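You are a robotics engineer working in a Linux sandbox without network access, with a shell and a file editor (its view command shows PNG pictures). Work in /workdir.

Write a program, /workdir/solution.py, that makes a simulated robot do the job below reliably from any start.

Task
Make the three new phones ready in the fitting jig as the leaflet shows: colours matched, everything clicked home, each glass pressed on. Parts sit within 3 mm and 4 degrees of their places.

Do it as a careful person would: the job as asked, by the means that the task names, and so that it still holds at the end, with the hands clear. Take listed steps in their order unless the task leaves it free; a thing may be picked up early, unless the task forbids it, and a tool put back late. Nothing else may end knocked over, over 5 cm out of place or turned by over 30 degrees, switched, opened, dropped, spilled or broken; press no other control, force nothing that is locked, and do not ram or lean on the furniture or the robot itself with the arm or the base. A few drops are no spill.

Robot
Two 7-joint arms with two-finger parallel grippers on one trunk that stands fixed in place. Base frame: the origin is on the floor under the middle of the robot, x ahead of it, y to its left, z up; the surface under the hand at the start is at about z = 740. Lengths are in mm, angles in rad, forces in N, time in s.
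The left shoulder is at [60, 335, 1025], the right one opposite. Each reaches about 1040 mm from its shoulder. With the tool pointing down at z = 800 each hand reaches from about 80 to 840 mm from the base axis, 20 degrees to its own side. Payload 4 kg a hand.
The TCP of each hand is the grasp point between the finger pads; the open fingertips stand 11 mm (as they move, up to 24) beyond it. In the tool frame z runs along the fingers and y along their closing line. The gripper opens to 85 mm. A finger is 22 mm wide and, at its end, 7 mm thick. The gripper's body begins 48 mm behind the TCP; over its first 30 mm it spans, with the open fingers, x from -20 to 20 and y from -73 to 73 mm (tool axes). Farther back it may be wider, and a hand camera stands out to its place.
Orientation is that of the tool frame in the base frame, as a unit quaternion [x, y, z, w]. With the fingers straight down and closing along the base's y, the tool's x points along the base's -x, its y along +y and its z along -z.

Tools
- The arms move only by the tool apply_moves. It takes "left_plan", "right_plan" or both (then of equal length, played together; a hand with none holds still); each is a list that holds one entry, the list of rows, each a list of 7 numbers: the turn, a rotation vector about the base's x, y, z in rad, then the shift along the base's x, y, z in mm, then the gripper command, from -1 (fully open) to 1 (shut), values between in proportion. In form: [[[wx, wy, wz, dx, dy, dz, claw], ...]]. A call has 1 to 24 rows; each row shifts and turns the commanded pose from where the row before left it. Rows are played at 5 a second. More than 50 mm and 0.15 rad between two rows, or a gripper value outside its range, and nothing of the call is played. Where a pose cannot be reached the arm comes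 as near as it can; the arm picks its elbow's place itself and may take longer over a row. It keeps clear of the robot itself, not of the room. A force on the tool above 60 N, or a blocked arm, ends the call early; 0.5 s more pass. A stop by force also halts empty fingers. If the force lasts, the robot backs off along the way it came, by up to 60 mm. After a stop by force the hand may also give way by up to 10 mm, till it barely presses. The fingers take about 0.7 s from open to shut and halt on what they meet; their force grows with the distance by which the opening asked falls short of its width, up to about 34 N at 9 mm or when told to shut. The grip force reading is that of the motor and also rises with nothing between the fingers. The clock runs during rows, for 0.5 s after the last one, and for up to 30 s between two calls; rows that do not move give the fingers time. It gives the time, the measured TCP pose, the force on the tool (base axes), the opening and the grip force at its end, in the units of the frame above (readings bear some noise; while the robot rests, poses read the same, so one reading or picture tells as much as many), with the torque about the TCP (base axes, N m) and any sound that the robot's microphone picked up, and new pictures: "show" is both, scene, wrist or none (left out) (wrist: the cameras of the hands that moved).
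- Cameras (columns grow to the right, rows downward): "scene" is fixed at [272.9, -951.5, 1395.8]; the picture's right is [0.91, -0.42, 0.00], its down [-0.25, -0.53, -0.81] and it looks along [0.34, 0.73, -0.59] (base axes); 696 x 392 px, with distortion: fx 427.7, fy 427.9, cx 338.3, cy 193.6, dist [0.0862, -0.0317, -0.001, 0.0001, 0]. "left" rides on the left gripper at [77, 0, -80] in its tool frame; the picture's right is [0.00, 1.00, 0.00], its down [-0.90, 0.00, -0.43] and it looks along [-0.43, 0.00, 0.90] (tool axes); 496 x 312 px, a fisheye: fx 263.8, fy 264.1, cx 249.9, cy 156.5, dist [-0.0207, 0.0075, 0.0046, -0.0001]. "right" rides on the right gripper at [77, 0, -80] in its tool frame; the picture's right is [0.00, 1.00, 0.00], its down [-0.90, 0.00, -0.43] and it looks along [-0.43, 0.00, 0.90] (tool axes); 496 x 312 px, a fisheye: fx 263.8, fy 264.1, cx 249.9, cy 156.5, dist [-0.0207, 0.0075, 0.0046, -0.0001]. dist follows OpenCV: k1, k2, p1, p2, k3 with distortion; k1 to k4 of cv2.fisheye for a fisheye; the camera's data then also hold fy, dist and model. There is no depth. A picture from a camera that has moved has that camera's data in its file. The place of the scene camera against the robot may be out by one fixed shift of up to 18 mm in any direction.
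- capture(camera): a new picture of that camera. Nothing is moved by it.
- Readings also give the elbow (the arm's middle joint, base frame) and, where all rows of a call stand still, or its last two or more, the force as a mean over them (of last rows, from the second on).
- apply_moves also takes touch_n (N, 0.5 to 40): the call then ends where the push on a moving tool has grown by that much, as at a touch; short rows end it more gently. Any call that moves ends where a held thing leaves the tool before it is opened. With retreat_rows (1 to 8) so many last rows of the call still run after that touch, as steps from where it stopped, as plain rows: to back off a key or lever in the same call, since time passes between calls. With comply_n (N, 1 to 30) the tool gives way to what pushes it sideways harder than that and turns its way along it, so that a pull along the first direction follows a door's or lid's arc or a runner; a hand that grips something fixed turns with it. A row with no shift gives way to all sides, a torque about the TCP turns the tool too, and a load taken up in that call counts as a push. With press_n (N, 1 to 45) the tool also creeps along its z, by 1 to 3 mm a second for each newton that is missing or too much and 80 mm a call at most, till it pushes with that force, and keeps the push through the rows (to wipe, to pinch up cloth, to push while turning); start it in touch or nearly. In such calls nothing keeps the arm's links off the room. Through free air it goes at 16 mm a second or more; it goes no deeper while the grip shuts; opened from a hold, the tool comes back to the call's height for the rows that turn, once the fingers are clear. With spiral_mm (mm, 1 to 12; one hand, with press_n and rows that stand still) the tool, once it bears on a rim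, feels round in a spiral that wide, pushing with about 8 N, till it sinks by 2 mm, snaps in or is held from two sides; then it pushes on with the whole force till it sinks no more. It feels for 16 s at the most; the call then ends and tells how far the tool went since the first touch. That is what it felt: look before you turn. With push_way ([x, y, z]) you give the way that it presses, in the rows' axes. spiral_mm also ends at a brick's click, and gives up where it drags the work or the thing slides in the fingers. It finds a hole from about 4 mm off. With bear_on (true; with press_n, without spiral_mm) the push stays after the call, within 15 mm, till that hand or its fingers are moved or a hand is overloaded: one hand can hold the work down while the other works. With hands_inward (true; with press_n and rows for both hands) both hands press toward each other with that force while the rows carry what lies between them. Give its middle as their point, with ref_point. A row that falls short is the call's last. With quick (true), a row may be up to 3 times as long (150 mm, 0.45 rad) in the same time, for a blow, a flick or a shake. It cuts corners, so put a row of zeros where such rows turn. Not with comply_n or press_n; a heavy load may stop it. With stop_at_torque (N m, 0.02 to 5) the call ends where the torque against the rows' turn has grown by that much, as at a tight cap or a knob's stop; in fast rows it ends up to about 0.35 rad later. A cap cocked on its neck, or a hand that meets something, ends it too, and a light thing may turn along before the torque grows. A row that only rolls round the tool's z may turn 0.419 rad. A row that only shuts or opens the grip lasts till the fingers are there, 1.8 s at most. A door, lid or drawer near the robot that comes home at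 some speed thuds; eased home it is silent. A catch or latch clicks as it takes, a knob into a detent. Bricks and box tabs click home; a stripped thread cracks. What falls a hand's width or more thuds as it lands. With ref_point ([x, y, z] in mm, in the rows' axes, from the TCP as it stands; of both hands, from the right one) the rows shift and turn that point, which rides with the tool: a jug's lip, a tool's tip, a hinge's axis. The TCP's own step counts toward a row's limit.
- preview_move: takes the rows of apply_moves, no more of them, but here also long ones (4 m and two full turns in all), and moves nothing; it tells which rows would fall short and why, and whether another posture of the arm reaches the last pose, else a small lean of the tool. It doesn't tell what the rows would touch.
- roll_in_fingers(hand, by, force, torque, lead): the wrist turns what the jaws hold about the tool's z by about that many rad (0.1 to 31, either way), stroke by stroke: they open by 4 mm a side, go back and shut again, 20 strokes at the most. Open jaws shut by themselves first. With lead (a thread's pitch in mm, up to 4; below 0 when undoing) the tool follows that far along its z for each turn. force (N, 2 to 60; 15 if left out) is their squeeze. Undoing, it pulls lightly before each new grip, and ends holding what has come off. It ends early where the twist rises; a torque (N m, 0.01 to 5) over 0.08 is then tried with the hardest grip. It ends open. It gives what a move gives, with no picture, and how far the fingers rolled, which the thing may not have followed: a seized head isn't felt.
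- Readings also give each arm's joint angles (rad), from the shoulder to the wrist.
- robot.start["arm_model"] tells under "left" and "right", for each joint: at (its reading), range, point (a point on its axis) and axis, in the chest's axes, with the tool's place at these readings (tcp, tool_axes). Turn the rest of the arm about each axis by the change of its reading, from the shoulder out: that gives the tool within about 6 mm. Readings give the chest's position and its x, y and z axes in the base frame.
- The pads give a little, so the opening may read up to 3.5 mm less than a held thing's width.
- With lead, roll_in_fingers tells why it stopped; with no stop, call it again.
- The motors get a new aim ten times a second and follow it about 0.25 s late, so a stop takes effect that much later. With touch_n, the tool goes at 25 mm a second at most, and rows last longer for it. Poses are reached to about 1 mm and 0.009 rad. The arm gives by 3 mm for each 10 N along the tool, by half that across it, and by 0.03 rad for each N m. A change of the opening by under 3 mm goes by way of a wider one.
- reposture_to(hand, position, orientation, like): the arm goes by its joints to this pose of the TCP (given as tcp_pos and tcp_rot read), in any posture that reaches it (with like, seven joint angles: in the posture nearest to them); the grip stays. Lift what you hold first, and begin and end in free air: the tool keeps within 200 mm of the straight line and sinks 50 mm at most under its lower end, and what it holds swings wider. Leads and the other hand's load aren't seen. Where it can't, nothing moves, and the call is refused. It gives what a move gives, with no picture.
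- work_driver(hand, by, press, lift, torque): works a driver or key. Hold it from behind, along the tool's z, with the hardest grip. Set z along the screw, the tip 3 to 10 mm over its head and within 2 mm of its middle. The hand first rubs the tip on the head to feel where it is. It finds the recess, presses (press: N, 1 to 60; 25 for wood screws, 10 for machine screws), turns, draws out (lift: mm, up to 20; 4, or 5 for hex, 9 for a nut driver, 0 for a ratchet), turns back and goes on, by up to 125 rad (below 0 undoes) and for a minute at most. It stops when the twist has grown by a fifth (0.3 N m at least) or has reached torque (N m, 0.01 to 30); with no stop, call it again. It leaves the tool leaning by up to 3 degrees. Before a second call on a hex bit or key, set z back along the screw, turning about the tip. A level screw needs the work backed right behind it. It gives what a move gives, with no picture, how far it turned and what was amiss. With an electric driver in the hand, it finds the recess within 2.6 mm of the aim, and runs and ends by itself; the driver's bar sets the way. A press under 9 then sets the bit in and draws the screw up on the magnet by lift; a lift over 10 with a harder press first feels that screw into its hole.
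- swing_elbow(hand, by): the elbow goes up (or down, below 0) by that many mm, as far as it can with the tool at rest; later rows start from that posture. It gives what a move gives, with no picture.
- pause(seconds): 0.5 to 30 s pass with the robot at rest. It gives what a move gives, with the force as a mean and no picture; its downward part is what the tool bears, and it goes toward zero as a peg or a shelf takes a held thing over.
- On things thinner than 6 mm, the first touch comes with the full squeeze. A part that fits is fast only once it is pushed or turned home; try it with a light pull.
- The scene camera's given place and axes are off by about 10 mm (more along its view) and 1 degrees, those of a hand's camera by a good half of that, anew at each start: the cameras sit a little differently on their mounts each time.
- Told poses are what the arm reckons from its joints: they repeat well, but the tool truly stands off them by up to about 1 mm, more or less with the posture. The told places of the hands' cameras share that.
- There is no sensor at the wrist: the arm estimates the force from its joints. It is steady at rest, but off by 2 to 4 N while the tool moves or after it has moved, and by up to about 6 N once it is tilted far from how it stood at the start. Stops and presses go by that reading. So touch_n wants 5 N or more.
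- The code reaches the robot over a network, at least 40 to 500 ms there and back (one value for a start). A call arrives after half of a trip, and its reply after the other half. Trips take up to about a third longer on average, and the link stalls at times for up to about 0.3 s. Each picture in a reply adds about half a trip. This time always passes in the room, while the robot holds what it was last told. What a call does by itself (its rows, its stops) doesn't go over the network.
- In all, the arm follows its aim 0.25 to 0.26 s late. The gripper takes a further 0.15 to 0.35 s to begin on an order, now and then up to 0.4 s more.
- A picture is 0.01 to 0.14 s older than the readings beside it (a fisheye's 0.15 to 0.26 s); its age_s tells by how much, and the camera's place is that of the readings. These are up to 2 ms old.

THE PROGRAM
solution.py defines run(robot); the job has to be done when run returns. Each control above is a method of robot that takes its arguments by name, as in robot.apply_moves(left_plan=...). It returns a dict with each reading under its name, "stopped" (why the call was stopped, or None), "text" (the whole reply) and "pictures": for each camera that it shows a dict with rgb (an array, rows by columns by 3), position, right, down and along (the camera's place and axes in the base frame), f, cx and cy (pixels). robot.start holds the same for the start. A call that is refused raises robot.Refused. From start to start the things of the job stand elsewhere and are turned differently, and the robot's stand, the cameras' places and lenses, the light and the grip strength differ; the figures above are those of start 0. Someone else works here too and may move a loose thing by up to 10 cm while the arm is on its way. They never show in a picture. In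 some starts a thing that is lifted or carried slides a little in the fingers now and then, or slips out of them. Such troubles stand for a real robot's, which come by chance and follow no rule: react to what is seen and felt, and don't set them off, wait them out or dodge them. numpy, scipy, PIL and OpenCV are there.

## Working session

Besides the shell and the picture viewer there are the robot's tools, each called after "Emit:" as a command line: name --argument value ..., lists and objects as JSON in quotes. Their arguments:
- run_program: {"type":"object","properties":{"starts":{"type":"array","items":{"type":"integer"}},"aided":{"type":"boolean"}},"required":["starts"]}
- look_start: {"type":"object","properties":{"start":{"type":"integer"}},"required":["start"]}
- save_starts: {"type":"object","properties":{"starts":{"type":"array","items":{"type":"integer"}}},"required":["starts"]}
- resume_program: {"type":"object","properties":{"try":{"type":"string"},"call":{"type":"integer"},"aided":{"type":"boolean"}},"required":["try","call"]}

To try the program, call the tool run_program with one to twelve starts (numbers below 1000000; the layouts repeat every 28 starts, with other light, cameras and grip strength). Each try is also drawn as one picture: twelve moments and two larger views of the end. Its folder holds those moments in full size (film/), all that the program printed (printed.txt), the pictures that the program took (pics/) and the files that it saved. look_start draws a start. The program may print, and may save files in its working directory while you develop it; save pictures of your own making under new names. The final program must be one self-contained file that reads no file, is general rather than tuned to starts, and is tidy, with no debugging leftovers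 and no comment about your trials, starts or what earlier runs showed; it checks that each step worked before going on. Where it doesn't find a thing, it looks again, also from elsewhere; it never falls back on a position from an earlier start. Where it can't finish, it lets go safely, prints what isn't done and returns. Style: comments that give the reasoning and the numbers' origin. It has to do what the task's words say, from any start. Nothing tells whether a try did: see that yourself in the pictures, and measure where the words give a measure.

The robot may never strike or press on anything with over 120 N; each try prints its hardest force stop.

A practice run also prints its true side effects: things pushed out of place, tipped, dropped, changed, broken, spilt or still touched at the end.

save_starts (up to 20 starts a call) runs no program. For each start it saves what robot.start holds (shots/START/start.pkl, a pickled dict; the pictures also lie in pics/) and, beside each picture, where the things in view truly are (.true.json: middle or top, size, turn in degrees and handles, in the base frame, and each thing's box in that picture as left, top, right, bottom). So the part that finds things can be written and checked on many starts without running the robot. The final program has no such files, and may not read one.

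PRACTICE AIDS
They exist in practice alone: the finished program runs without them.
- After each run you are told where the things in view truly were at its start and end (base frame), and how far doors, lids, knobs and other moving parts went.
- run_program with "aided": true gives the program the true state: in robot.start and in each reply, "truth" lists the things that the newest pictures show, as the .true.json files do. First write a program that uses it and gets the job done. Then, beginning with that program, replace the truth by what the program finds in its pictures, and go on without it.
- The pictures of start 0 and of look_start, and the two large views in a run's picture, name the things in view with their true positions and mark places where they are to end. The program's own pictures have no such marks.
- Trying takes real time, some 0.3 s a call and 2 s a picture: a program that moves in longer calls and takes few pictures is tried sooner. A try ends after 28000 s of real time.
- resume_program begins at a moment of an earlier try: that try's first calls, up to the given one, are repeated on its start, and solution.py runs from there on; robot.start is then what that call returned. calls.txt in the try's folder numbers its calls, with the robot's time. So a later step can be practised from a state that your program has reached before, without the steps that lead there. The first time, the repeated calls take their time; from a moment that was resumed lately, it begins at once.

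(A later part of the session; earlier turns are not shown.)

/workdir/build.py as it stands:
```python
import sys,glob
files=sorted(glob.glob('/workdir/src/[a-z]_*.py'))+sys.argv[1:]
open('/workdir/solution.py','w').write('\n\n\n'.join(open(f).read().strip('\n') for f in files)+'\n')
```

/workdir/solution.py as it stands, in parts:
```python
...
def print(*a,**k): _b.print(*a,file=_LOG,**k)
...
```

```bash
cd /workdir; cat x/exp_mend.py; diff -r x/src_final_a src
```

```text
def _tb_(room,colour,tag):
    h=room.hand; b=room.bay(h,colour,Bumper); v=h.look()
    print('   TRUTH',tag,'p%d'%v.n,' | '.join(f"{t['name'].split()[-1]} {np.round(np.array(t['centre'])-b.p,1)} y{t['yaw']:.0f} t{t['tilt']}" for t in v.truth or [] if flat_distance(t['centre'],b.p)<45),'joints',room.ear.joints,'t',h.reading['time'])
def _job(robot):
    room=Room(robot); room.learn()
    cords=np.concatenate([s.cord for s in room.straps.values()])
    colour=max(COLOURS,key=lambda c:min(flat_distance(cords,room.bay(room.hand,c,Case).p+dx*X).min() for dx in(-50,0,50)))
    k=COLOURS.index(colour); print('colour',colour)
    for part in parts_for(colour): take_step(room,colour,3,fit_part,part)
    ALL=[(1,-4),(2.5,2.5),(0,0),(-5,7),(-3,0),(0,-2.5)]
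    k=int(abs(room.hand.jig.p[1])+room.loose[0].pose.p[0])%3
    for dx,dy in (ALL*2)[2*k:2*k+3]:
        if len(room.seated[colour])<4 or room.hand.reading['time']>560: break
        def pry(room,colour):
            bumper=room.seated[colour][2]; hand=room.hand_near(room.bay(room.hand,colour,bumper).p)
            goal=room.bay(hand,colour,bumper); tool=goal@bumper.grip(0,2.5,0,0)
            hand.set_opening(76); hand.travel(hand.leaning_out(tool.raised(15)),CARRY); hand.move(tool.raised(8)); hand.descend(tool); hand.set_opening(50)
            for n in range(14):
                hand.play([[0,0,0.015,0,0,0],REST])
                if 'pop' in room.heard: break
            print('   pry',(dx,dy),'steps',n,room.heard,hand.force,hand.reading[hand.side+'_torque'])
            hand.resync()
            if 'pop' in room.heard:
                hand.move(tool.raised(6)); t=tool.shifted(np.array([dx,dy,0.])); hand.move(t.raised(6)); hand.descend(t.raised(2.5),touch=5)
            else: hand.move(tool)
            hand.set_opening(76); hand.lift(45); _tb_(room,colour,'pried')
        take_step(room,colour,1,pry); _tb_(room,colour,'mended')
    room.withdraw()
_run=_job
diff -r x/src_final_a/g_room.py src/g_room.py
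82,83c82,83
<         """The last sound of the present step, or None."""
<         return self.ear.sounds[-1] if len(self.ear.sounds) > self.earlier else None
---
>         """The sounds of the present step."""
>         return self.ear.sounds[self.earlier:]
87c87
<         return self.heard == "snap"
---
>         return self.heard[-1:] == ["snap"]
diff -r x/src_final_a/j_job.py src/j_job.py
74c74,76
<         if is_pinned(room, colour):
---
>         # Only a rough test, as a cord wound round its foot makes a button look taller.
>         strap.pinned = flat_distance(strap.pose.p, room.eyelet(room.hand, colour)) < 6 and strap.pose.tilt < 0.5
>         if strap.pinned:
76,77c78,88
<         else:
<             strap.pinned = False
---
> 
> 
> def refit_bumper(room, colour):
>     """Take up a bumper that has come off and lies too far askew to be pushed home, and fit it anew."""
>     seated = room.seated[colour]
>     bumper, *glass = seated[2:]
>     del seated[2:]
>     room.loose.append(Loose(bumper, room.bay(room.hand, colour, bumper)))
>     room.begin_step()
>     if persist(room, 8, fit_part, bumper, colour):
>         seated += glass                # that sticks to the phone, and has stayed where it was
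93a105,115
> def take_step(room, colour, tries, step, *arguments):
>     """One of the leaflet's steps in one bay. What is heard to come off in it is put back at once."""
>     room.begin_step()
>     persist(room, tries, step, *arguments, colour)
>     if "pop" in room.heard:
>         for bay in sorted(COLOURS, key=lambda other: other != colour):
>             persist(room, 2, mend_joints, bay)
>         if room.joint_lost and len(room.seated[colour]) > 2:
>             refit_bumper(room, colour)
> 
> 
98,100c120
<             room.begin_step()
<             persist(room, 8, fit_part, parts_for(colour)[level], colour)
<             persist(room, 2, mend_joints, colour)
---
>             take_step(room, colour, 8, fit_part, parts_for(colour)[level])
103,104c123
<             room.begin_step()
<             persist(room, 10, pin_strap, colour)
---
>             take_step(room, colour, 10, pin_strap)
```

```bash
cd /workdir; python3 build.py; python3 -c "
import solution; print('ok')"; wc solution.py; awk 'length>120' solution.py | wc -l; grep -nE "truth|open\(|savez|imwrite|TODO|start [0-9]|trial" solution.py | head; python3 -m pyflakes solution.py 2>/dev/null | head; cp solution.py x/final_b.py; rm -rf x/src_final_b; cp -r src x/src_final_b; for d in runs/033_*; do echo $d $(stat -c '%y' $d/pics/$(ls $d/pics | head -1) | cut -c12-19) $(stat -c '%y' $d/printed.txt | cut -c12-19) $(tail -1 $d/calls.txt | cut -c1-60); done; cat src/j_job.py
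```

```text
ok
  2522  15769 121445 solution.py
0
runs/033_start1009 00:00:00 03:27:37 561 1183.0 s apply_moves
runs/033_start1010 00:00:00 03:23:06 550 940.4 s apply_moves
runs/033_start1011 00:00:00 03:28:07 659 1141.5 s apply_moves
runs/033_start1012 00:00:00 03:54:23 1326 2341.4 s apply_moves
runs/033_start1013 00:00:00 03:28:33 638 1250.5 s apply_moves
runs/033_start1016 00:00:00 03:24:37 558 972.3 s apply_moves
runs/033_start1017 00:00:00 03:23:28 568 949.6 s apply_moves
runs/033_start1018 00:00:00 03:25:14 604 1023.0 s apply_moves


# ---------------------------------------------------------------- the job

def recover(room):
    """After a setback: rise, lay down what is still held, and note where it is."""
    hand = room.hand
    hold = hand.load
    if hold and isinstance(hold.thing, Strap) and 1.5 < hand.width < 9:
        hold.width = hand.width        # the button has slipped out, but its cord is still held
    if hold is None:
        if hand.opening < 60:
            hand.set_opening(min(max(hand.width, hand.opening) + 8, OPEN))
        hand.lift(30)
    elif not hold.firm:
        let_go(hold)
        pose = hold.thing.pose
        hold.thing.pose = Pose.level(*pose.p[:2], TABLE, pose.yaw)
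    else:
        hand.lift(20)
        (put_aside if isinstance(hold.thing, Loose) else lay_button_aside)(room, hold)


def set_down(room):
    """The last resort: lower what is still held where it is, and let go."""
    hand = room.hand
    if hand.load is not None:
        hand.resync()
        hand.descend(hand.aim.raised(TABLE - hand.aim.p[2]), step=4.0)
        let_go(hand.load)


def persist(room, tries, step, *arguments):
    """Try a step till it works. Gives its result, or None when it is given up."""
    setbacks = (Setback, room.hand.robot.Refused)
    for attempt in range(tries):
        if attempt and room.late:
            break
        try:
            return step(room, *arguments) is not False
        except setbacks as why:
            print(f"Setback: {why}.")
        for remedy in (recover, recover, set_down):
            try:
                remedy(room)
                break
            except setbacks as why:
                print(f"Setback while letting go: {why}.")
    return None


def clear_straps(room):
    """Stand all buttons in the holder: first those whose hole is free, and of those the nearest."""
    def rank(colour):
        way = flat_distance(room.straps[colour].cord, room.hole(room.hand, colour)).min()
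        return not hole_is_free(room, colour), way

    waiting = list(COLOURS)
    for _ in range(8):
        if waiting:
            colour = min(waiting, key=rank)
            if persist(room, 8, park_strap, colour) is not False:
                waiting.remove(colour)


def mend_joints(room, colour):
    """While something that was heard to come off is still off, press that bay's joints home again."""
    strap = room.straps[colour]
    for part, along in product([part for part in room.seated[colour] if part.snaps][-1:], (0, -35, 35)):
        if room.joint_lost:
            push_part(room, part, colour, along)
    if room.joint_lost and strap.pinned:
        locate_button(room, colour)
        # Only a rough test, as a cord wound round its foot makes a button look taller.
        strap.pinned = flat_distance(strap.pose.p, room.eyelet(room.hand, colour)) < 6 and strap.pose.tilt < 0.5
        if strap.pinned:
            push_button(room, colour)


def refit_bumper(room, colour):
    """Take up a bumper that has come off and lies too far askew to be pushed home, and fit it anew."""
    seated = room.seated[colour]
    bumper, *glass = seated[2:]
    del seated[2:]
    room.loose.append(Loose(bumper, room.bay(room.hand, colour, bumper)))
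    room.begin_step()
    if persist(room, 8, fit_part, bumper, colour):
        seated += glass                # that sticks to the phone, and has stayed where it was


def review_glass(room, colour):
    """See that a glass still lies inside its bumper; if two pictures deny it, it counts as loose again."""
    hand = room.hand_near(room.bay(room.hand, colour, Glass).p)
    thing = Loose(Glass(), room.bay(hand, colour, Glass))
    hand.set_opening(OPEN)
    for height, back in ((150, 0.45), (170, 0.2)):
        hand.travel(hand.view_pose(room.bay(hand, colour, Glass).p, height, back), CARRY)
        view = hand.look()
        if misfit(thing, inside_bumper(room, view, colour), view) < 3:
            return
    room.seated[colour].pop()
    room.loose.append(thing)


def take_step(room, colour, tries, step, *arguments):
    """One of the leaflet's steps in one bay. What is heard to come off in it is put back at once."""
    room.begin_step()
    persist(room, tries, step, *arguments, colour)
    if "pop" in room.heard:
        for bay in sorted(COLOURS, key=lambda other: other != colour):
            persist(room, 2, mend_joints, bay)
        if room.joint_lost and len(room.seated[colour]) > 2:
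            refit_bumper(room, colour)


def assemble(room):
    """Those of the leaflet's steps that are not done yet, in their order, each for all three bays."""
    for level, colour in product(range(4), COLOURS):
        if len(room.seated[colour]) == level:
            take_step(room, colour, 8, fit_part, parts_for(colour)[level])
    for colour in COLOURS:
        if room.seated[colour] and not room.straps[colour].pinned:
            take_step(room, colour, 10, pin_strap)


def faults(room):
    """What is not done, as far as pictures and sounds have told."""
    found = [f"the {part.name} of the {colour} bay is not fitted"
             for colour in COLOURS for part in parts_for(colour)[len(room.seated[colour]):]]
    found += [f"the {strap.name} is not pinned" for strap in room.straps.values() if not strap.pinned]
    return found + ["a part was heard to come off, and did not click home again"] * room.joint_lost


def run(robot):
    room = Room(robot)
    if persist(room, 3, Room.learn):
        clear_straps(room)
        for _ in range(2):             # the second round makes good what the review finds
            assemble(room)
            for colour in COLOURS:
                persist(room, 2, mend_joints, colour)
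                if len(room.seated[colour]) == 4:
                    persist(room, 2, review_glass, colour)
            if not faults(room):
                break
    persist(room, 3, Room.withdraw)
    for fault in faults(room):
        print(f"Not done: {fault}.")
    if not faults(room):
        print("All three phones are ready.")
```

```bash
cd /workdir; free -m; ps aux --sort=-rss | head -5 | cut -c1-160; python3 - <<'E'
import resource, solution
print(resource.getrusage(resource.RUSAGE_SELF).ru_maxrss/1024)
E
```

```text
               total        used        free      shared  buff/cache   available
Mem:            3984         392        3418          13         429        3592
Swap:              0           0           0
USER       PID %CPU %MEM    VSZ   RSS TTY      STAT START   TIME COMMAND
root         1  0.5  0.3  67704 15188 ?        S<Ll Dec23   6:15 /process_api --firecracker-init --addr 0.0.0.0:2024 --max-ws-buffer-size 32768 --block-local-co
agent    12992  0.0  0.1   7112  4216 ?        R    04:11   0:00 ps aux --sort=-rss
agent      445  0.0  0.0   6108  3580 ?        Ss   Dec23   0:01 bash /dev/fd/3
77.546875
```

Emit:
run_program --starts '[1020,1022,1023,1024,1027,1028]'

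```text
start 1020: the program ran to its end; ended at 1017 s after 545 calls; force stops 0; side effects: none; picture: runs/035_start1020/film.png
truly, at the start (base frame, mm): compact case middle [549.0, 195.0, 743.0], turned -88.0 degrees; screen glass middle [719.0, -270.0, 757.0], turned -90.0 degrees; compact case middle [494.0, 410.0, 743.0], turned -100.0 degrees; screen glass middle [802.0, -482.0, 754.0], turned 116.0 degrees; compact case middle [554.0, 285.0, 743.0], turned -90.0 degrees; screen glass middle [612.0, -539.0, 749.0], turned -96.0 degrees; compact phone middle [717.0, 382.0, 755.0], turned -90.0 degrees; front bumper middle [403.0, -236.0, 754.0], turned -62.0 degrees; strap button middle [427.0, 71.0, 750.0], turned -179.0 degrees; compact phone middle [717.0, 294.0, 755.0], turned -90.0 degrees; front bumper middle [445.0, -316.0, 754.0], turned -62.0 degrees; strap button middle [471.0, -51.0, 750.0], turned -144.0 degrees; compact phone middle [717.0, 206.0, 755.0], turned -90.0 degrees; front bumper middle [487.0, -396.0, 754.0], turned -62.0 degrees; strap button middle [391.0, 225.0, 750.0], turned -85.0 degrees; hand strap middle [495.0, -93.0, 753.0]
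truly, at the end (base frame, mm): compact case middle [580.0, 85.0, 755.0], turned -90.0 degrees; screen glass middle [574.0, 86.0, 771.0], turned 89.0 degrees; compact case middle [580.0, -15.0, 755.0], turned -90.0 degrees; screen glass middle [572.0, -14.0, 771.0], turned 90.0 degrees; compact case middle [580.0, -115.0, 755.0], turned -90.0 degrees; screen glass middle [573.0, -115.0, 771.0], turned -91.0 degrees; compact phone middle [573.0, -115.0, 758.0], turned -91.0 degrees; front bumper middle [573.0, 85.0, 762.0], turned -90.0 degrees; strap button middle [645.0, 97.0, 763.0], turned -77.0 degrees; compact phone middle [572.0, -15.0, 758.0], turned -90.0 degrees; front bumper middle [572.0, -15.0, 762.0], turned -90.0 degrees; strap button middle [644.0, -3.0, 763.0], turned -100.0 degrees; compact phone middle [573.0, 85.0, 758.0], turned -90.0 degrees; front bumper middle [573.0, -115.0, 762.0], turned -90.0 degrees; strap button middle [645.0, -103.0, 763.0], turned -86.0 degrees; bumper rest middle [445.0, -316.0, 745.0], turned -62.0 degrees
All three phones are ready.

start 1022: the program ran to its end; ended at 1085 s after 538 calls; force stops 0; side effects: none; picture: runs/035_start1022/film.png
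truly, at the start (base frame, mm): compact case middle [585.0, 195.0, 743.0], turned -86.0 degrees; screen glass middle [683.0, -499.0, 749.0], turned 85.0 degrees; compact case middle [571.0, 384.0, 743.0], turned -93.0 degrees; screen glass middle [753.0, -249.0, 757.0], turned 101.0 degrees; compact case middle [575.0, 280.0, 743.0], turned -89.0 degrees; screen glass middle [740.0, -390.0, 757.0], turned -11.0 degrees; compact phone middle [762.0, 373.0, 755.0], turned -90.0 degrees; front bumper middle [523.0, -240.0, 754.0], turned -106.0 degrees; strap button middle [816.0, -161.0, 750.0], turned 26.0 degrees; compact phone middle [762.0, 285.0, 755.0], turned -90.0 degrees; front bumper middle [498.0, -327.0, 754.0], turned -106.0 degrees; strap button middle [729.0, 36.0, 754.0], turned -1.0 degrees; compact phone middle [762.0, 197.0, 755.0], turned -90.0 degrees; front bumper middle [474.0, -414.0, 754.0], turned -106.0 degrees; strap button middle [632.0, -246.0, 750.0], turned -43.0 degrees; bumper rest middle [498.0, -327.0, 745.0], turned -106.0 degrees
truly, at the end (base frame, mm): compact case middle [629.0, 85.0, 755.0], turned -91.0 degrees; screen glass middle [623.0, -115.0, 771.0], turned -91.0 degrees; compact case middle [630.0, -15.0, 755.0], turned -90.0 degrees; screen glass middle [621.0, 85.0, 771.0], turned -90.0 degrees; compact case middle [630.0, -115.0, 755.0], turned -90.0 degrees; screen glass middle [622.0, -15.0, 771.0], turned -90.0 degrees; compact phone middle [623.0, -115.0, 758.0], turned -90.0 degrees; front bumper middle [621.0, 85.0, 762.0], turned 89.0 degrees; strap button middle [693.0, 97.0, 763.0], turned -76.0 degrees; compact phone middle [622.0, -15.0, 758.0], turned -90.0 degrees; front bumper middle [622.0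, -15.0, 762.0], turned -90.0 degrees; strap button middle [694.0, -3.0, 763.0], turned -105.0 degrees; compact phone middle [621.0, 85.0, 758.0], turned -91.0 degrees; front bumper middle [623.0, -115.0, 762.0], turned 90.0 degrees; strap button middle [695.0, -103.0, 763.0], turned -82.0 degrees; bumper rest middle [498.0, -327.0, 745.0], turned -106.0 degrees
All three phones are ready.

start 1023: the program ran to its end; ended at 956 s after 539 calls; force stops 0; side effects: none; picture: runs/035_start1023/film.png
truly, at the start (base frame, mm): compact case middle [486.0, 147.0, 743.0], turned -93.0 degrees; screen glass middle [706.0, -287.0, 757.0], turned 69.0 degrees; compact case middle [445.0, 354.0, 743.0], turned -70.0 degrees; screen glass middle [738.0, -440.0, 757.0], turned 84.0 degrees; compact case middle [503.0, 243.0, 743.0], turned -91.0 degrees; screen glass middle [580.0, -574.0, 749.0], turned -85.0 degrees; compact phone middle [725.0, 316.0, 755.0], turned -92.0 degrees; front bumper middle [420.0, -250.0, 754.0], turned -62.0 degrees; strap button middle [613.0, 169.0, 750.0], turned -169.0 degrees; compact phone middle [723.0, 228.0, 755.0], turned -92.0 degrees; front bumper middle [463.0, -330.0, 754.0], turned -62.0 degrees; strap button middle [744.0, -157.0, 750.0], turned -56.0 degrees; compact phone middle [720.0, 140.0, 755.0], turned -92.0 degrees; front bumper middle [505.0, -409.0, 754.0], turned -62.0 degrees; strap button middle [479.0, 343.0, 752.0], turned -110.0 degrees; strap holder middle [694.0, -65.0, 745.0], turned -90.0 degrees
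truly, at the end (base frame, mm): compact case middle [579.0, 35.0, 755.0], turned -90.0 degrees; screen glass middle [572.0, 35.0, 771.0], turned 90.0 degrees; compact case middle [578.0, -65.0, 755.0], turned -90.0 degrees; screen glass middle [572.0, -65.0, 771.0], turned -90.0 degrees; compact case middle [580.0, -165.0, 755.0], turned -90.0 degrees; screen glass middle [572.0, -166.0, 771.0], turned 90.0 degrees; compact phone middle [573.0, -165.0, 758.0], turned -90.0 degrees; front bumper middle [572.0, 35.0, 762.0], turned -90.0 degrees; strap button middle [644.0, 47.0, 763.0], turned -80.0 degrees; compact phone middle [571.0, -65.0, 758.0], turned -90.0 degrees; front bumper middle [571.0, -65.0, 762.0], turned -90.0 degrees; strap button middle [643.0, -52.0, 763.0], turned -102.0 degrees; compact phone middle [572.0, 35.0, 758.0], turned -90.0 degrees; front bumper middle [573.0, -165.0, 762.0], turned -90.0 degrees; strap button middle [645.0, -153.0, 763.0], turned -108.0 degrees; bumper rest middle [463.0, -330.0, 745.0], turned -62.0 degrees
All three phones are ready.

start 1024: the program ran to its end; ended at 1291 s after 668 calls; force stops 0; side effects: none; picture: runs/035_start1024/film.png
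truly, at the start (base frame, mm): compact case middle [613.0, 95.0, 743.0], turned -84.0 degrees; screen glass middle [766.0, -320.0, 757.0], turned 146.0 degrees; compact case middle [497.0, 291.0, 743.0], turned -83.0 degrees; screen glass middle [754.0, -447.0, 757.0], turned -89.0 degrees; compact case middle [550.0, 201.0, 743.0], turned -91.0 degrees; screen glass middle [805.0, -563.0, 757.0], turned -12.0 degrees; compact phone middle [762.0, 315.0, 755.0], turned -89.0 degrees; front bumper middle [508.0, -345.0, 754.0], turned -99.0 degrees; strap button middle [468.0, 33.0, 750.0], turned -176.0 degrees; compact phone middle [763.0, 227.0, 755.0], turned -89.0 degrees; front bumper middle [494.0, -434.0, 754.0], turned -99.0 degrees; strap button middle [740.0, 54.0, 748.0], turned 95.0 degrees; compact phone middle [764.0, 139.0, 755.0], turned -89.0 degrees; front bumper middle [481.0, -523.0, 754.0], turned -99.0 degrees; strap button middle [488.0, -67.0, 747.0], turned -130.0 degrees; hand strap middle [451.0, -102.0, 743.0]
truly, at the end (base frame, mm): compact case middle [630.0, -15.0, 755.0], turned -90.0 degrees; screen glass middle [622.0, -15.0, 771.0], turned 90.0 degrees; compact case middle [630.0, -115.0, 755.0], turned -90.0 degrees; screen glass middle [622.0, -115.0, 771.0], turned 90.0 degrees; compact case middle [630.0, -215.0, 755.0], turned -90.0 degrees; screen glass middle [622.0, -215.0, 771.0], turned -90.0 degrees; compact phone middle [622.0, -215.0, 758.0], turned -90.0 degrees; front bumper middle [623.0, -15.0, 762.0], turned 90.0 degrees; strap button middle [695.0, -3.0, 763.0], turned -85.0 degrees; compact phone middle [622.0, -115.0, 758.0], turned -90.0 degrees; front bumper middle [622.0, -115.0, 762.0], turned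 90.0 degrees; strap button middle [694.0, -103.0, 763.0], turned -100.0 degrees; compact phone middle [623.0, -15.0, 758.0], turned -90.0 degrees; front bumper middle [622.0, -215.0, 762.0], turned -91.0 degrees; strap button middle [694.0, -203.0, 763.0], turned -94.0 degrees; bumper rest middle [494.0, -434.0, 745.0], turned -99.0 degrees
Setback: the pin of the green strap's button found no hole.
Setback: no hand can take the phone to its bay in one go.
All three phones are ready.

start 1027: the program ran to its end; ended at 1058 s after 567 calls; force stops 0; side effects: none; picture: runs/035_start1027/film.png
truly, at the start (base frame, mm): compact case middle [529.0, 142.0, 743.0], turned -88.0 degrees; screen glass middle [756.0, -304.0, 757.0], turned 75.0 degrees; compact case middle [484.0, 354.0, 743.0], turned -112.0 degrees; screen glass middle [746.0, -389.0, 757.0], turned -90.0 degrees; compact case middle [599.0, 238.0, 743.0], turned -91.0 degrees; screen glass middle [810.0, -529.0, 754.0], turned -46.0 degrees; compact phone middle [761.0, 354.0, 755.0], turned -88.0 degrees; front bumper middle [526.0, -308.0, 754.0], turned -96.0 degrees; strap button middle [639.0, 238.0, 749.0], turned 72.0 degrees; compact phone middle [765.0, 266.0, 755.0], turned -88.0 degrees; front bumper middle [518.0, -397.0, 754.0], turned -96.0 degrees; strap button middle [801.0, -220.0, 750.0], turned -82.0 degrees; compact phone middle [768.0, 178.0, 755.0], turned -88.0 degrees; front bumper middle [509.0, -487.0, 754.0], turned -96.0 degrees; strap button middle [469.0, 131.0, 752.0], turned -62.0 degrees; bumper rest middle [518.0, -397.0, 745.0], turned -96.0 degrees
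truly, at the end (base frame, mm): compact case middle [630.0, 35.0, 755.0], turned -90.0 degrees; screen glass middle [624.0, 36.0, 771.0], turned 90.0 degrees; compact case middle [630.0, -65.0, 755.0], turned -90.0 degrees; screen glass middle [622.0, -66.0, 771.0], turned 90.0 degrees; compact case middle [630.0, -165.0, 755.0], turned -90.0 degrees; screen glass middle [622.0, -165.0, 771.0], turned 90.0 degrees; compact phone middle [622.0, -165.0, 758.0], turned -90.0 degrees; front bumper middle [623.0, 35.0, 762.0], turned 90.0 degrees; strap button middle [695.0, 47.0, 763.0], turned -81.0 degrees; compact phone middle [623.0, -65.0, 758.0], turned -90.0 degrees; front bumper middle [623.0, -65.0, 762.0], turned 90.0 degrees; strap button middle [695.0, -53.0, 763.0], turned -81.0 degrees; compact phone middle [623.0, 35.0, 758.0], turned -90.0 degrees; front bumper middle [622.0, -165.0, 762.0], turned 90.0 degrees; strap button middle [694.0, -153.0, 763.0], turned -77.0 degrees; bumper rest middle [518.0, -397.0, 745.0], turned -96.0 degrees
Setback: the green strap's button has moved.
All three phones are ready.

start 1028: the program ran to its end; ended at 2912 s after 1395 calls; force stops 0; side effects: none; picture: runs/035_start1028/film.png
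truly, at the start (base frame, mm): compact case middle [463.0, 97.0, 743.0], turned -96.0 degrees; screen glass middle [744.0, -302.0, 757.0], turned -162.0 degrees; compact case middle [483.0, 311.0, 743.0], turned -98.0 degrees; screen glass middle [692.0, -442.0, 757.0], turned 121.0 degrees; compact case middle [554.0, 185.0, 743.0], turned -90.0 degrees; screen glass middle [758.0, -578.0, 754.0], turned 12.0 degrees; compact phone middle [712.0, 273.0, 755.0], turned -90.0 degrees; front bumper middle [527.0, -336.0, 754.0], turned -89.0 degrees; strap button middle [591.0, 67.0, 748.0], turned 127.0 degrees; compact phone middle [712.0, 185.0, 755.0], turned -90.0 degrees; front bumper middle [528.0, -426.0, 754.0], turned -89.0 degrees; strap button middle [665.0, -282.0, 748.0], turned 56.0 degrees; compact phone middle [712.0, 97.0, 755.0], turned -90.0 degrees; front bumper middle [529.0, -516.0, 754.0], turned -89.0 degrees; strap button middle [549.0, 244.0, 750.0], turned 16.0 degrees; hand strap middle [580.0, 251.0, 745.0]
truly, at the end (base frame, mm): compact case middle [580.0, -14.0, 755.0], turned -90.0 degrees; screen glass middle [572.0, -14.0, 771.0], turned -90.0 degrees; compact case middle [580.0, -114.0, 755.0], turned -90.0 degrees; screen glass middle [573.0, -114.0, 771.0], turned 90.0 degrees; compact case middle [580.0, -215.0, 755.0], turned -90.0 degrees; screen glass middle [573.0, -214.0, 771.0], turned -90.0 degrees; compact phone middle [572.0, -215.0, 758.0], turned -90.0 degrees; front bumper middle [573.0, -14.0, 762.0], turned 90.0 degrees; strap button middle [644.0, -3.0, 763.0], turned -100.0 degrees; compact phone middle [573.0, -114.0, 758.0], turned -90.0 degrees; front bumper middle [573.0, -114.0, 762.0], turned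 90.0 degrees; strap button middle [420.0, -120.0, 747.0], turned 132.0 degrees; compact phone middle [573.0, -14.0, 758.0], turned -90.0 degrees; front bumper middle [572.0, -215.0, 762.0], turned -90.0 degrees; strap button middle [644.0, -202.0, 763.0], turned -73.0 degrees; bumper rest middle [528.0, -426.0, 745.0], turned -89.0 degrees
Setback: the fingers met something over the blue strap's button.
Setback: the fingers met something over the blue strap's button.
Setback: the fingers met something over the blue strap's button.
Setback: the blue strap's button had to be set upright first.
Setback: the fingers missed the blue strap's button.
Setback: the blue strap's button had to be set upright first.
Setback: the fingers met something over the blue strap's button.
Setback: the blue strap's button had to be set upright first.
Not done: the blue strap's button is not pinned.
```

```bash
cd /workdir; cat t39.py; cat t40.py; cat runs/035_start1028/printed.txt; ls runs/035_start1028/pics | wc -l; awk 'NR%60==0' runs/035_start1028/calls.txt
```

```text
import glob,json,sys,numpy as np,cv2,re
d=sys.argv[1]; t0,t1=float(sys.argv[2]),float(sys.argv[3]); step=int(sys.argv[4]) if len(sys.argv)>4 else 1
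T=[(int(l.split()[0]),float(l.split()[1])) for l in open(d+'/calls.txt') if 'capture' in l]
F=[f for f in sorted(glob.glob(d+'/pics/*.png'),key=lambda f:int(f.split('/')[-1].split('_')[0])) if not f.split('/')[-1].startswith('000')]
print(len(T),len(F))
sel=[(c,t,f) for (c,t),f in zip(T,F) if t0<=t<=t1]
for c,t,f in sel:
    j=json.load(open(f[:-3]+'json')); print(c,t,f.split('/')[-1][:6],end=' | ')
ims=[]
for c,t,f in sel[::step]:
    im=np.ascontiguousarray(cv2.imread(f)[::-1,::-1]); im=np.clip(im*(125/np.median(im)),0,255).astype(np.uint8)
    im=cv2.resize(im,None,fx=0.64,fy=0.64,interpolation=cv2.INTER_AREA)
    cv2.putText(im,f"{f.split('/')[-1][:5]} c{c} {t:.0f}s",(4,14),0,0.5,(0,255,255),1); ims.append(im)
cols=5; h,w=ims[0].shape[:2]; M=np.zeros(((len(ims)+cols-1)//cols*h,cols*w,3),np.uint8)
for k,i in enumerate(ims): M[k//cols*h:k//cols*h+h,k%cols*w:k%cols*w+w]=i
cv2.imwrite('v/m.png',M)
import glob,json,sys,numpy as np,cv2
d=sys.argv[1]; P=np.array(eval(sys.argv[2]),float); ims=[]
for n in sys.argv[3:]:
    f=glob.glob(f'{d}/pics/{n}_*.png')[0]; j=json.load(open(f[:-3]+'json'))
    R=np.array([j['right'],j['down'],j['along']]); q=R@(P-j['position']); r=np.hypot(*q[:2]); th=np.arctan2(r,q[2])
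    c=q[:2]/r*th*j['f']+[j['cx'],j['cy']]; im=cv2.imread(f); im=np.clip(im*(125/np.median(im)),0,255).astype(np.uint8)
    s=2.2;h=85; M=np.array([[-s,0,s*(h+c[0])],[0,-s,s*(h+c[1])]]); o=cv2.warpAffine(im,M,(int(2*h*s),)*2,flags=cv2.INTER_CUBIC)
    cv2.putText(o,n,(4,16),0,0.6,(0,255,255),2); ims.append(o)
cols=4; h,w=ims[0].shape[:2]; M=np.zeros(((len(ims)+cols-1)//cols*h,cols*w,3),np.uint8)
for k,i in enumerate(ims): M[k//cols*h:k//cols*h+h,k%cols*w:k%cols*w+w]=i
cv2.imwrite('v/m.png',M)
Setback: the fingers met something over the blue strap's button.
Setback: the fingers met something over the blue strap's button.
Setback: the fingers met something over the blue strap's button.
Setback: the blue strap's button had to be set upright first.
Setback: the fingers missed the blue strap's button.
Setback: the blue strap's button had to be set upright first.
Setback: the fingers met something over the blue strap's button.
Setback: the blue strap's button had to be set upright first.
Not done: the blue strap's button is not pinned.
610
60 122.4 s capture
120 259.7 s apply_moves
180 394.1 s apply_moves
240 525.7 s apply_moves
300 661.7 s apply_moves
360 796.4 s apply_moves
420 937.4 s apply_moves
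480 1041.2 s apply_moves
540 1137.7 s capture
600 1244.5 s apply_moves
660 1361.4 s apply_moves
720 1484.0 s apply_moves
780 1592.2 s apply_moves
840 1725.1 s apply_moves
900 1860.0 s apply_moves
960 1983.9 s capture
1020 2112.9 s apply_moves
1080 2236.9 s capture
1140 2360.7 s apply_moves
1200 2498.8 s apply_moves
1260 2638.7 s capture
1320 2764.5 s apply_moves
1380 2880.3 s apply_moves
```

```bash
cd /workdir; cat src/i_straps.py
```

```text
# ---------------------------------------------------------------- the straps
# The straps lie anywhere, also in the cases and on the jig, and their buttons may be tipped
# over. So each button is first stood in the strap holder behind its bay, strap away from the
# jig. That clears the way, and leaves a short move to the eyelet for the leaflet's last step.

BUTTON_WIDTH = 2 * BUTTON_RADIUS
BUTTON_SLACKS = (14.0, 7.0)            # how much wider the fingers come down: as a rule, and at least
BITE = 3.5                             # the grip's middle: this far from an end, and inside the tips
CORD_ROOT = np.array([(x, y, -3.0) for x in (8, 12) for y in (-3.5, 3.5)])
# A hole takes a pin from about 1 mm off. The pads centre a button across them, not along them.
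HOPS = [(0, 0), (-1.8, 0), (1.8, 0), (0, 1.8), (0, -1.8), (-3.4, 0), (3.4, 0),
        *product((-1.8, 1.8), repeat=2), (-5, 0), (5, 0), *product((-3.4, 3.4), (-1.8, 1.8))]
BESIDE = 150.0                         # from hand to hand when both work; a gripper's body is 146 wide
PROPPED = 0.75                         # let go at this tilt, a button settles on its pin and its rim, at 0.9
LYING = 1.2                            # beyond this tilt it is on its side
STRAP_ASIDE = 0.9                      # within this of straight ahead, a strap misses the jig and the next hole


def button_grips(button):
    """All ways to grip a button by its top or, at a cost, its foot: the tool's poses in its frame, and the costs."""
    level = np.cross(button.R[:, 2], Z) @ button.R     # the closing line that is level is among them
    spins = np.arctan2(-level[0], level[1]) + np.arange(24) * np.pi / 12
    pitches, along_pads = np.arange(-14, 15) * 0.13, (-8.5, -6.5, -4, 0, 4, 6.5, 8.5)
    foot, spin, pitch, along = np.array(list(product((0, 1), spins, pitches, along_pads))).T
    axes = turn(spin[:, None] * Z) @ turn((pitch + np.pi * foot)[:, None] * Y) @ DOWN
    tip, middles = tip_reach(BUTTON_WIDTH), ((BUTTON_HALF - BITE) * (1 - 2 * foot))[:, None] * Z
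    grips = Pose(middles - axes[..., 0] * along[:, None] - axes[..., 2] * (tip - BITE), axes)
    roots = CORD_ROOT
    if LYING < button.tilt < np.pi - LYING:            # on its side it rolls, so the cord may be anywhere round it
        roots = np.concatenate([CORD_ROOT @ turn(Z * k * np.pi / 4) for k in range(8)])
    x, y, z = ((roots - grips.p[:, None]) @ axes).transpose(2, 0, 1)
    on_cord = np.minimum(np.minimum(FINGER_HALF + 3 - abs(x), tip + 3 - z), abs(y) - 5).max(1).clip(0)
    return grips, 0.5 * on_cord ** 2 + 0.5 * (along / 6.5) ** 2 + 2 * foot


def cord_in_way(strap, tools, opening):
    """The cost of the cord that the fingers would come down on, taken to be as high as its root.

    Each of its points stands for 3 mm of it. The fingers push a short stretch aside; a long one stops them.
    """
    distance = flat_distance(strap.cord, strap.pose.p)
    cord = strap.cord[(distance > BUTTON_RADIUS + 2) & (distance < 40)] * [1, 1, 0]
    cord = cord + max(strap.pose.place(CORD_ROOT[:2])[:, 2].mean(), TABLE + 3) * Z
    x, y, z = ((cord - tools.p[:, None]) @ tools.R).transpose(2, 0, 1)
    count = ((abs(x) < FINGER_HALF) & (abs(abs(y) - opening / 2 - 3) < 4) & (z < tip_reach(opening) + 1)).sum(1)
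    return np.where(count > 5, np.inf, 0.3 * count ** 2)


def stances(headings, tilts):
    """A button's axes for all these ways of its strap and of leaning; with heading and lean."""
    leans = [tilt * heading(k * np.pi / 4) for tilt in tilts for k in range(8 if tilt else 1)]
    way, lean = map(np.array, zip(*product(headings, leans)))
    return turn(lean) @ turn(way[:, None] * Z), way, np.linalg.norm(lean, axis=1)


def pinned(mouth, axes, tilt):
    """Poses of a button with its pin in a hole; leaning, its rim keeps it a little higher."""
    return Pose(mouth + (BUTTON_RADIUS * np.sin(tilt) - 4)[:, None] * Z + (BUTTON_HALF + 4) * axes[..., 2], axes)


def in_holder(room, hand, colour):
    """Poses for a button in the holder, and their costs. A pin 0.14 askew still slides in."""
    axes, way, tilt = stances(wrap(np.arange(24) * np.pi / 12), (0, 0.14))
    # With its strap the wrong way it takes a second go to turn it.
    cost = np.where(abs(way) < STRAP_ASIDE - 0.2, (way / 0.6) ** 2, 6) + (tilt / 0.14) ** 2
    return pinned(room.hole(hand, colour), axes, tilt), cost


def in_eyelet(room, hand, colour):
    """The same for its case's eyelet; the strap must not come to lie on the phone."""
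    axes, way, tilt = stances(np.arange(-5, 6) * np.pi / 12, (0, 0.06, 0.14))
    return pinned(room.eyelet(hand, colour) + Z, axes, tilt), (way / 0.6) ** 2 + (tilt / 0.08) ** 2


def on_table(spot):
    """The same for the table: propped on its pin and its rim if may be, with the strap leaving it level.

    The next grip then leans with the button, best to the side or away from the robot. Off its
    head a button topples below 2.35.
    """
    axes, way, tilt = stances(wrap(np.arange(24) * np.pi / 12), (PROPPED, 1.25, np.pi / 2, 1.8, 2.05))
    height = BUTTON_HALF * abs(np.cos(tilt)) + np.maximum(PIN * np.cos(tilt) + PIN_RADIUS * np.sin(tilt),
                                                          BUTTON_RADIUS * np.sin(tilt))
    cost = 4 * abs(axes[:, 2, 0]) + 2 * np.maximum(-axes[:, 0, 2], 0) + 20 * (tilt > LYING) + 10 * ramp(tilt, 1.6, 2.1)
    return Pose(spot + height[:, None] * Z, axes), cost


def burden(hand, tools, buttons, most):
    """The cost of the tool's lean and the arm's strain; endless if the fingers would reach under the button."""
    up = tools.R[..., 2, :]
    lean = np.arccos(np.clip(-up[..., 2], -1, 1))
    tips = tools.p[..., 2] + up[..., 2] * tip_reach(BUTTON_WIDTH) - abs(up[..., :2]) @ [FINGER_HALF, BUTTON_WIDTH]
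    fine = (lean < most) & (tips > buttons.p[..., 2] - BUTTON_HALF - 2)
    return np.where(fine, (lean / 0.4) ** 2, np.inf) + hand.strain(tools)


def hindrance(hand, tool, opening, boxes, width=BUTTON_WIDTH):
    """The cost of what stands round the hand."""
    cost = crowding(tool.place(hand_sweep(opening, width)), boxes)
    return cost if cost < np.inf and hand.leaflet_gap(tool, opening) > 5 else np.inf


def cheapest_goal(hand, grips, costs, goals, opening, boxes, bound=np.inf):
    """The best pair of a grip and a goal, if it costs less than `bound`: cost, the grip's index, goal."""
    poses, goal_cost = goals
    ends = poses[None] @ grips[:, None]
    total = costs[:, None] + goal_cost + burden(hand, ends, poses, 0.95)
    best = (bound, None, None)
    for k, g in zip(*np.unravel_index(np.argsort(total, axis=None)[:800], total.shape)):
        if total[k, g] >= best[0]:
            break
        cost = total[k, g] + hindrance(hand, ends[k, g], opening, boxes)
        if cost < best[0]:
            best = (cost, k, poses[g])
    return best


def snag(room, strap):
    """Where along the leaflet's foot a cord may run in under it, or None.

    A button 97 or more from the foot, as in the holder, is too far off for its cord to do that.
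    """
    x, y, _ = room.hand.leaflet.local(strap.cord).T
    caught = (x > -15) & (abs(y) < LEAFLET_HALF)
    near = strap.pose is None or room.hand.leaflet.local(strap.pose.p)[0] > -97
    return float(np.median(y[caught])) if near and caught.any() else None


def takers(room, strap):
    """The hands that may take a strap. At a snag, the other one needs room on the leaflet beside it."""
    y = snag(room, strap)
    return [hand for hand in room.hands if y is None or BESIDE - hand.sign * y < LEAFLET_HALF - 15]


def plan_button(room, colour, goals_for):
    """The best Hold for taking a button to one of goals_for(hand), and that goal; or None."""
    strap = room.straps[colour]
    boxes = room.obstacles(but=strap)
    grips, grip_cost = button_grips(strap.pose)
    tools = strap.pose @ grips
    best, plan = np.inf, None
    for (tight, slack), hand in product(enumerate(BUTTON_SLACKS), takers(room, strap)):
        opening, goals = BUTTON_WIDTH + slack, goals_for(hand)
        costs = (grip_cost + burden(hand, tools, strap.pose, 0.65) + cord_in_way(strap, tools, opening)
                 + room.misgiving(tools) + 1.5 * tight + 0.5 * (hand is not room.hand))
        for k in np.flatnonzero(costs < best):
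            costs[k] += hindrance(hand, tools[k], opening, boxes)
        for some in np.array_split(np.argsort(costs), 100):    # the cheap grips first, a hundred at a time
            if costs[some[0]] < best:
                best, k, goal = cheapest_goal(hand, grips[some], costs[some], goals, opening, boxes, best)
                if goal is not None:
                    plan = Hold(hand, tools[some[k]], grips[some[k]], strap, BUTTON_WIDTH, opening), goal
    return plan


def button_hints(room, colour):
    """Places to look for a button, from the likeliest to a new survey of the table."""
    strap = room.straps[colour]
    if strap.pose is not None:
        yield strap.pose.p
        hand = room.hand
        hand.travel(hand.view_pose(strap.pose.p, 270, 0.35), CARRY)
        yield from (thickest for thickest, _ in room.strap_patches(hand.look(), colour, strap.pose.p, (170, 170))[:2])
        room.look_round()
    patches = [thickest for thickest, _ in room.strap_patches(room.survey, colour, *FIELD)]
    # In or on the case of its own colour, a strap hardly shows in the survey.
    cases = [thing.pose.p for thing in room.loose if thing.part.feature == colour]
    yield from patches[:1] + cases + patches[1:4]
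    room.look_round()
    yield from (thickest for thickest, _ in room.strap_patches(room.survey, colour, *FIELD)[:3])


def views_round(hand, point):
    """Three close pictures, far enough apart to tell height and lean."""
    hand.set_opening(OPEN)
    views = []
    for back, aside in ((0.35, 0.45), (0.35, -0.45), (0.05, 0.0)):
        hand.travel(hand.view_pose(np.array([*point[:2], TABLE + 12]), 145, back, aside), 800 if views else CARRY)
        views.append(hand.look())
    return views


def locate_button(room, colour):
    """Find a strap's button and its cord in close pictures."""
    strap = room.straps[colour]
    for near in button_hints(room, colour):
        for _ in range(2):
            views = views_round(room.hand_near(near), near)
            avoid = [room.eyelet(room.hand, colour) - 5 * Z]
            for case in [thing for thing in room.loose if thing.part.feature == colour]:
                if flat_distance(case.pose.p, near) < 130:
                    find_again(room, case, views[2])
                avoid += [way.place(Case.EYELET - 2 * Z) for way in (case.pose, case.pose.reversed())]
            pose, score = find_button(views, colour, near, 75, avoid)
            if score < 0.3:
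                break
            if flat_distance(pose.p, near) < 40:
                strap.pose = pose
                patches = room.strap_patches(Survey(views), colour, pose.p, (100, 100))
                strap.cord = np.concatenate([pose.p[None], *(points for _, points in patches[:2])])
                return
            near = pose.p              # at the pictures' edge: look at it squarely
    for _, strap.cord in room.strap_patches(room.survey, colour, *FIELD)[:1]:
        pull_by_cord(room, strap)
    raise Setback(f"the {strap.name} was not found")


def steady_leaflet(hand, y):
    """Set the shut fingers on the leaflet's face, low down, and leave them bearing on it."""
    spot = hand.leaflet.place([30 * LEAFLET_LEAN - 7, y, 30])
    outward = heading(hand.bearing(spot))

    def tool(lean):
        axes = tool_axes(hand.bearing(spot) + np.pi, lean * np.cross(outward, Z))    # camera on the upper side
        return Pose(spot - tip_reach(0) * axes[:, 2], axes)

    goal = min(map(tool, (0.75, 0.65, 0.55, 0.85)), key=hand.strain)
    hand.set_opening(0.0)
    hand.travel(goal.shifted(20 * Z - 40 * goal.R[:, 2]), 900.0)
    hand.move(goal.raised(20), 15.0)
    hand.descend(goal.raised(-20), touch=5, step=2.0)
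    # Nearly straight down, so that it stands the firmer without being pushed away.
    hand.play([REST] * 8, press_n=20.0, push_way=[0.2, 0.0, -0.98], bear_on=True)


def lift_strap(room, hold):
    """Lift a gripped strap just clear.

    A cord under the leaflet jams there and would drag it along. So the other hand steadies the
    leaflet while the cord is drawn out, which takes up to 8 N.
    """
    hand, y = hold.hand, snag(room, hold.thing)
    hand.load = hold
    hand.lift(14 if y is None else 8)
    if hand.force[2] < -18:            # held fast, those 8 mm alone would make 27 N
        let_go(hold)
        raise Setback(f"the fingers had caught something fixed with the {hold.thing.colour} strap")
    if y is None:
        return
    helper = room.other(hand)
    try:
        steady_leaflet(helper, y + BESIDE * helper.sign)
        hand.move(hand.aim.raised(22), 4.0)
        gap = -hand.leaflet.local(hand.aim.place(tip_reach(0) * Z))[0]
        hand.move(hand.aim.shifted(min(gap - 112, 0) * heading(hand.leaflet.yaw)), 3.0)
    finally:
        helper.lift(60)
        helper.park()


def release_button(room, hold):
    """Let go with the fingers as wide as there is room for; its springy cord, pressing on a
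    pad, would lever the button out of its hole as they rise."""
    hand, boxes = hold.hand, room.obstacles(but=hold.thing)
    hold.opening = max([wide for wide in (44.0, 56.0) if hindrance(hand, hand.pose, wide, boxes) < np.inf],
                       default=hold.opening)
    let_go(hold)


def take_button(room, hold):
    """Grip a button and lift it just clear."""
    hand, strap = room.use(hold.hand), hold.thing
    strap.missed += 1
    hand.set_opening(hold.opening)
    hand.travel(hold.tool.raised(18), CARRY)
    # A last look from just above shows whether it has been moved.
    scorer = ButtonView(hand.look(), strap.colour)
    score = polish_button([scorer], strap.pose.p, strap.pose.R[:, 2])[0]
    if scorer.blob(strap.pose.p[None])[0][0] and score < 0.2:
        raise Setback(f"the {strap.name} has moved")
    grasp(room, hold, 14, touch=6, step=2.0, squeeze=0.0)
    lift_strap(room, hold)
    if not hold.firm:
        let_go(hold)
        room.failed.append(hold.tool)
        raise Setback(f"the {strap.name} did not come up with the fingers")
    strap.missed = 0


def carry_button(hold, goal, drape=0.0):
    """High enough for the 75 mm strap to hang free; then down beyond the goal and back to it, so
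    that the strap is drawn out behind the button, or turned from there by `drape`, and not under its pin."""
    hand, tool = hold.hand, goal @ hold.grip
    beyond = tool.shifted(45 * heading(goal.yaw + drape) + 30 * Z)
    hand.travel(hand.leaning_out(beyond), TABLE + 150)
    hand.move(tool.raised(20), 12.0)


def find_hole(room, hold, goal, hops):
    """Lower the pin into its hole.

    Where it lands on the rim, 5 or 6 too high, it hops on to the next spot; rubbing round for
    the hole would drag the light holder along. As the button may sit lower in the fingers than
    planned, a spot that is well lower than two others counts too.
    """
    hand, tool = hold.hand, goal @ hold.grip
    heights = {}

    def touch_down(hop):
        spot = tool.shifted(turn(Z * hand.yaw) @ [*hop, 0])
        if heights:
            hand.lift(8)
        hand.home_in(spot.raised(hand.aim.p[2] - spot.p[2] if heights else 14))
        heights[hop] = hand.descend(spot.raised(-2), touch=5, step=1.0) - 2
        if not hold.firm:
            raise Setback(f"the {hold.thing.name} has slipped out")

    for hop in hops:
        touch_down(hop)
        lowest = min(heights, key=heights.get)
        if room.clicked:
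            return
        if heights[lowest] < max(3, sorted(heights.values())[-2:][0] - 3.5):
            if lowest != hop:
                touch_down(lowest)
            return
    raise Setback(f"the pin of the {hold.thing.name} found no hole")


def spare_spot(room, strap):
    """A bare place for a strap on the table before its bay."""
    return room.free_spot(room.hole(room.hand, strap.colour) * [0, 1, 1] + 440 * X, 50, 50, but=strap)


def lay_button_aside(room, hold, goal=None, drape=0.0):
    """Lay the held button on the table; without a goal, in the best way that its grip allows."""
    hand, strap = hold.hand, hold.thing
    if goal is None:
        spot, boxes = spare_spot(room, strap), room.obstacles(but=strap)
        goal = cheapest_goal(hand, hold.grip[None], np.zeros(1), on_table(spot), hold.opening, boxes)[2]
        goal = goal or Pose(spot + 13 * Z, hand.aim.R @ hold.grip.R.T)
    carry_button(hold, goal, drape)
    hand.descend((goal @ hold.grip).raised(-1), touch=5)
    let_go(hold)
    strap.cord = strap.pose.p + np.arange(0, 80, 10)[:, None] * heading(goal.yaw + drape)


def plan_cord(room, strap):
    """The best Hold across a strap's cord, with none of it under the fingers; or None.

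    Held well away from its button, the cord hangs straight and the button comes to lie anew.
    """
    boxes, hands, opening = np.array(room.obstacles(but=strap)), takers(room, strap), 26.0
    best, hold = np.inf, None
    for point, yaw, pitch in product(strap.cord[::2], np.arange(12) * np.pi / 6, (0, -0.25, 0.25)):
        spot = Pose.level(*point[:2], boxes[gaps(point[None] * [1, 1, 0], boxes) < 0, 5].max() + 2, yaw)
        axes = tool_axes(0, -pitch * Y)                # pitched, the fingers' lower corner does the gripping
        grip = Pose(np.array([24 * pitch, 0, FINGER_HALF * abs(pitch)]) - tip_reach(0) * axes[:, 2], axes)
        x, y, _ = abs(spot.local(strap.cord)).T
        cost = (((x < 16) & (abs(y - 17) < 8)).sum() - min(((x < 8) & (y < 4)).sum(), 8)
                + 20 * abs(pitch) + 0.2 * (spot.p[2] - TABLE))
        if strap.pose is not None:
            cost += 10 * ramp(flat_distance(point, strap.pose.p), 35, 10)
        for hand in hands if cost < best else ():
            total = (cost + hand.strain(spot @ grip) + (hand is not room.hand)
                     + hindrance(hand, spot.raised(1) @ grip, opening, boxes, 0.0))
            if total < best:
                best, hold = total, Hold(hand, spot @ grip, grip, strap, 4.0, opening)
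    return hold


def pull_by_cord(room, strap):
    """Lift a strap by its cord and lay it on the open table, as its button is hemmed in or hidden."""
    middle = strap.cord.mean(0)
    hand = room.hand_near(middle)
    hand.set_opening(OPEN)
    hand.travel(hand.view_pose(middle, 190, 0.17), CARRY)
    patches = room.strap_patches(hand.look(), strap.colour, middle, (90, 90))
    strap.cord = patches[0][1] if patches else strap.cord
    hold = plan_cord(room, strap) if patches else None
    if hold is None:
        raise Setback(f"the {strap.colour} strap cannot be gripped where it lies")
    hand = room.use(hold.hand)
    hand.set_opening(hold.opening)
    hand.travel(hold.tool.raised(20), CARRY)
    hand.descend(hold.tool.raised(-12), touch=5)
    hand.move(hand.pose.raised(1))
    hold.width = hand.set_opening(0.0)                 # one strand, two, or the button itself
    if hold.width < 1:
        raise Setback(f"the fingers missed the {strap.colour} strap")
    lift_strap(room, hold)
    strap.missed = 0
    lay_button_aside(room, hold, Pose(spare_spot(room, strap) + 8 * Z, hand.aim.R @ hold.grip.R.T))


def is_parked(room, colour):
    """Whether a button stands in its hole with its strap clear of the jig's bays and eyelets."""
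    strap = room.straps[colour]
    return (flat_distance(strap.pose.place(-11 * Z), room.hole(room.hand, colour)) < 8 and strap.pose.tilt < 0.4
            and abs(strap.pose.yaw) < STRAP_ASIDE + 0.5
            and (room.hand.jig.local(strap.cord)[:, 0] < 82).sum() < 4)


def hole_is_free(room, colour):
    hole = room.hole(room.hand, colour)
    return all(flat_distance(strap.cord, hole).min() > 18 for strap in room.straps.values() if strap.colour != colour)


def park_strap(room, colour):
    """Stand a button in the holder, by way of the table if one grip won't do.

    A twisted cord pulls a propped button over again, so each time it is draped another way.
    While another strap covers its hole it waits on the table, and False says to come back.
    One that will not stand is left there, out of the way.
    """
    strap, drapes = room.straps[colour], cycle((0, np.pi, np.pi / 2, np.pi, -np.pi / 2))
    for moves_left in reversed(range(2 if room.late else 8)):
        locate_button(room, colour)
        if is_parked(room, colour) and not strap.awkward:
            return True
        free = hole_is_free(room, colour)
        hopeful = free and moves_left and strap.pose.tilt < LYING and not strap.awkward
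        plan = plan_button(room, colour, lambda hand: in_holder(room, hand, colour)) if hopeful else None
        if plan:
            take_button(room, plan[0])
            carry_button(*plan)
            find_hole(room, *plan, HOPS)
            release_button(room, plan[0])
            continue
        spot = spare_spot(room, strap)
        plan = None if strap.awkward else plan_button(room, colour, lambda hand: on_table(spot))
        if plan is None:
            pull_by_cord(room, strap)
        else:
            take_button(room, plan[0])
            lay_button_aside(room, *plan, next(drapes) if strap.pose.tilt > LYING else 0.0)
        if not free:
            return False
    return True


def is_pinned(room, colour):
    """Whether a button stands in its case's eyelet."""
    pose, eyelet = room.straps[colour].pose, room.eyelet(room.hand, colour)
    return flat_distance(pose.place(-11 * Z), eyelet) < 3.5 and pose.p[2] < eyelet[2] + BUTTON_HALF + 5


def push_button(room, colour):
    push_on(room, lambda hand: room.eyelet(hand, colour) + [4, 0, 2 * BUTTON_HALF + 1], 0.0, 15.0)


def pin_strap(room, colour):
    """One try at pinning a strap's button into its case's eyelet."""
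    strap = room.straps[colour]
    locate_button(room, colour)
    hopeful = strap.pose.tilt < LYING and not strap.awkward
    plan = plan_button(room, colour, lambda hand: in_eyelet(room, hand, colour)) if hopeful else None
    if plan is None:
        park_strap(room, colour)
        raise Setback(f"the {strap.name} had to be set upright first")
    hold, goal = plan
    take_button(room, hold)
    if flat_distance(strap.pose.p, goal.p) > 90 or strap.pose.tilt > 0.4:
        carry_button(hold, goal)
    else:
        hold.hand.travel((goal @ hold.grip).raised(20), (goal @ hold.grip).p[2] + 20)
    find_hole(room, hold, goal, HOPS[:7])              # farther out it would land beside the eyelet
    if not room.clicked:
        hold.hand.press(13.0)                          # it snaps at about 5 N
    release_button(room, hold)
    locate_button(room, colour)
    if is_pinned(room, colour) and not room.clicked:   # it went in askew, and now stands straight
        push_button(room, colour)
    if not room.clicked:
        raise Setback(f"the {strap.name} did not click home")
    strap.pinned = True
```

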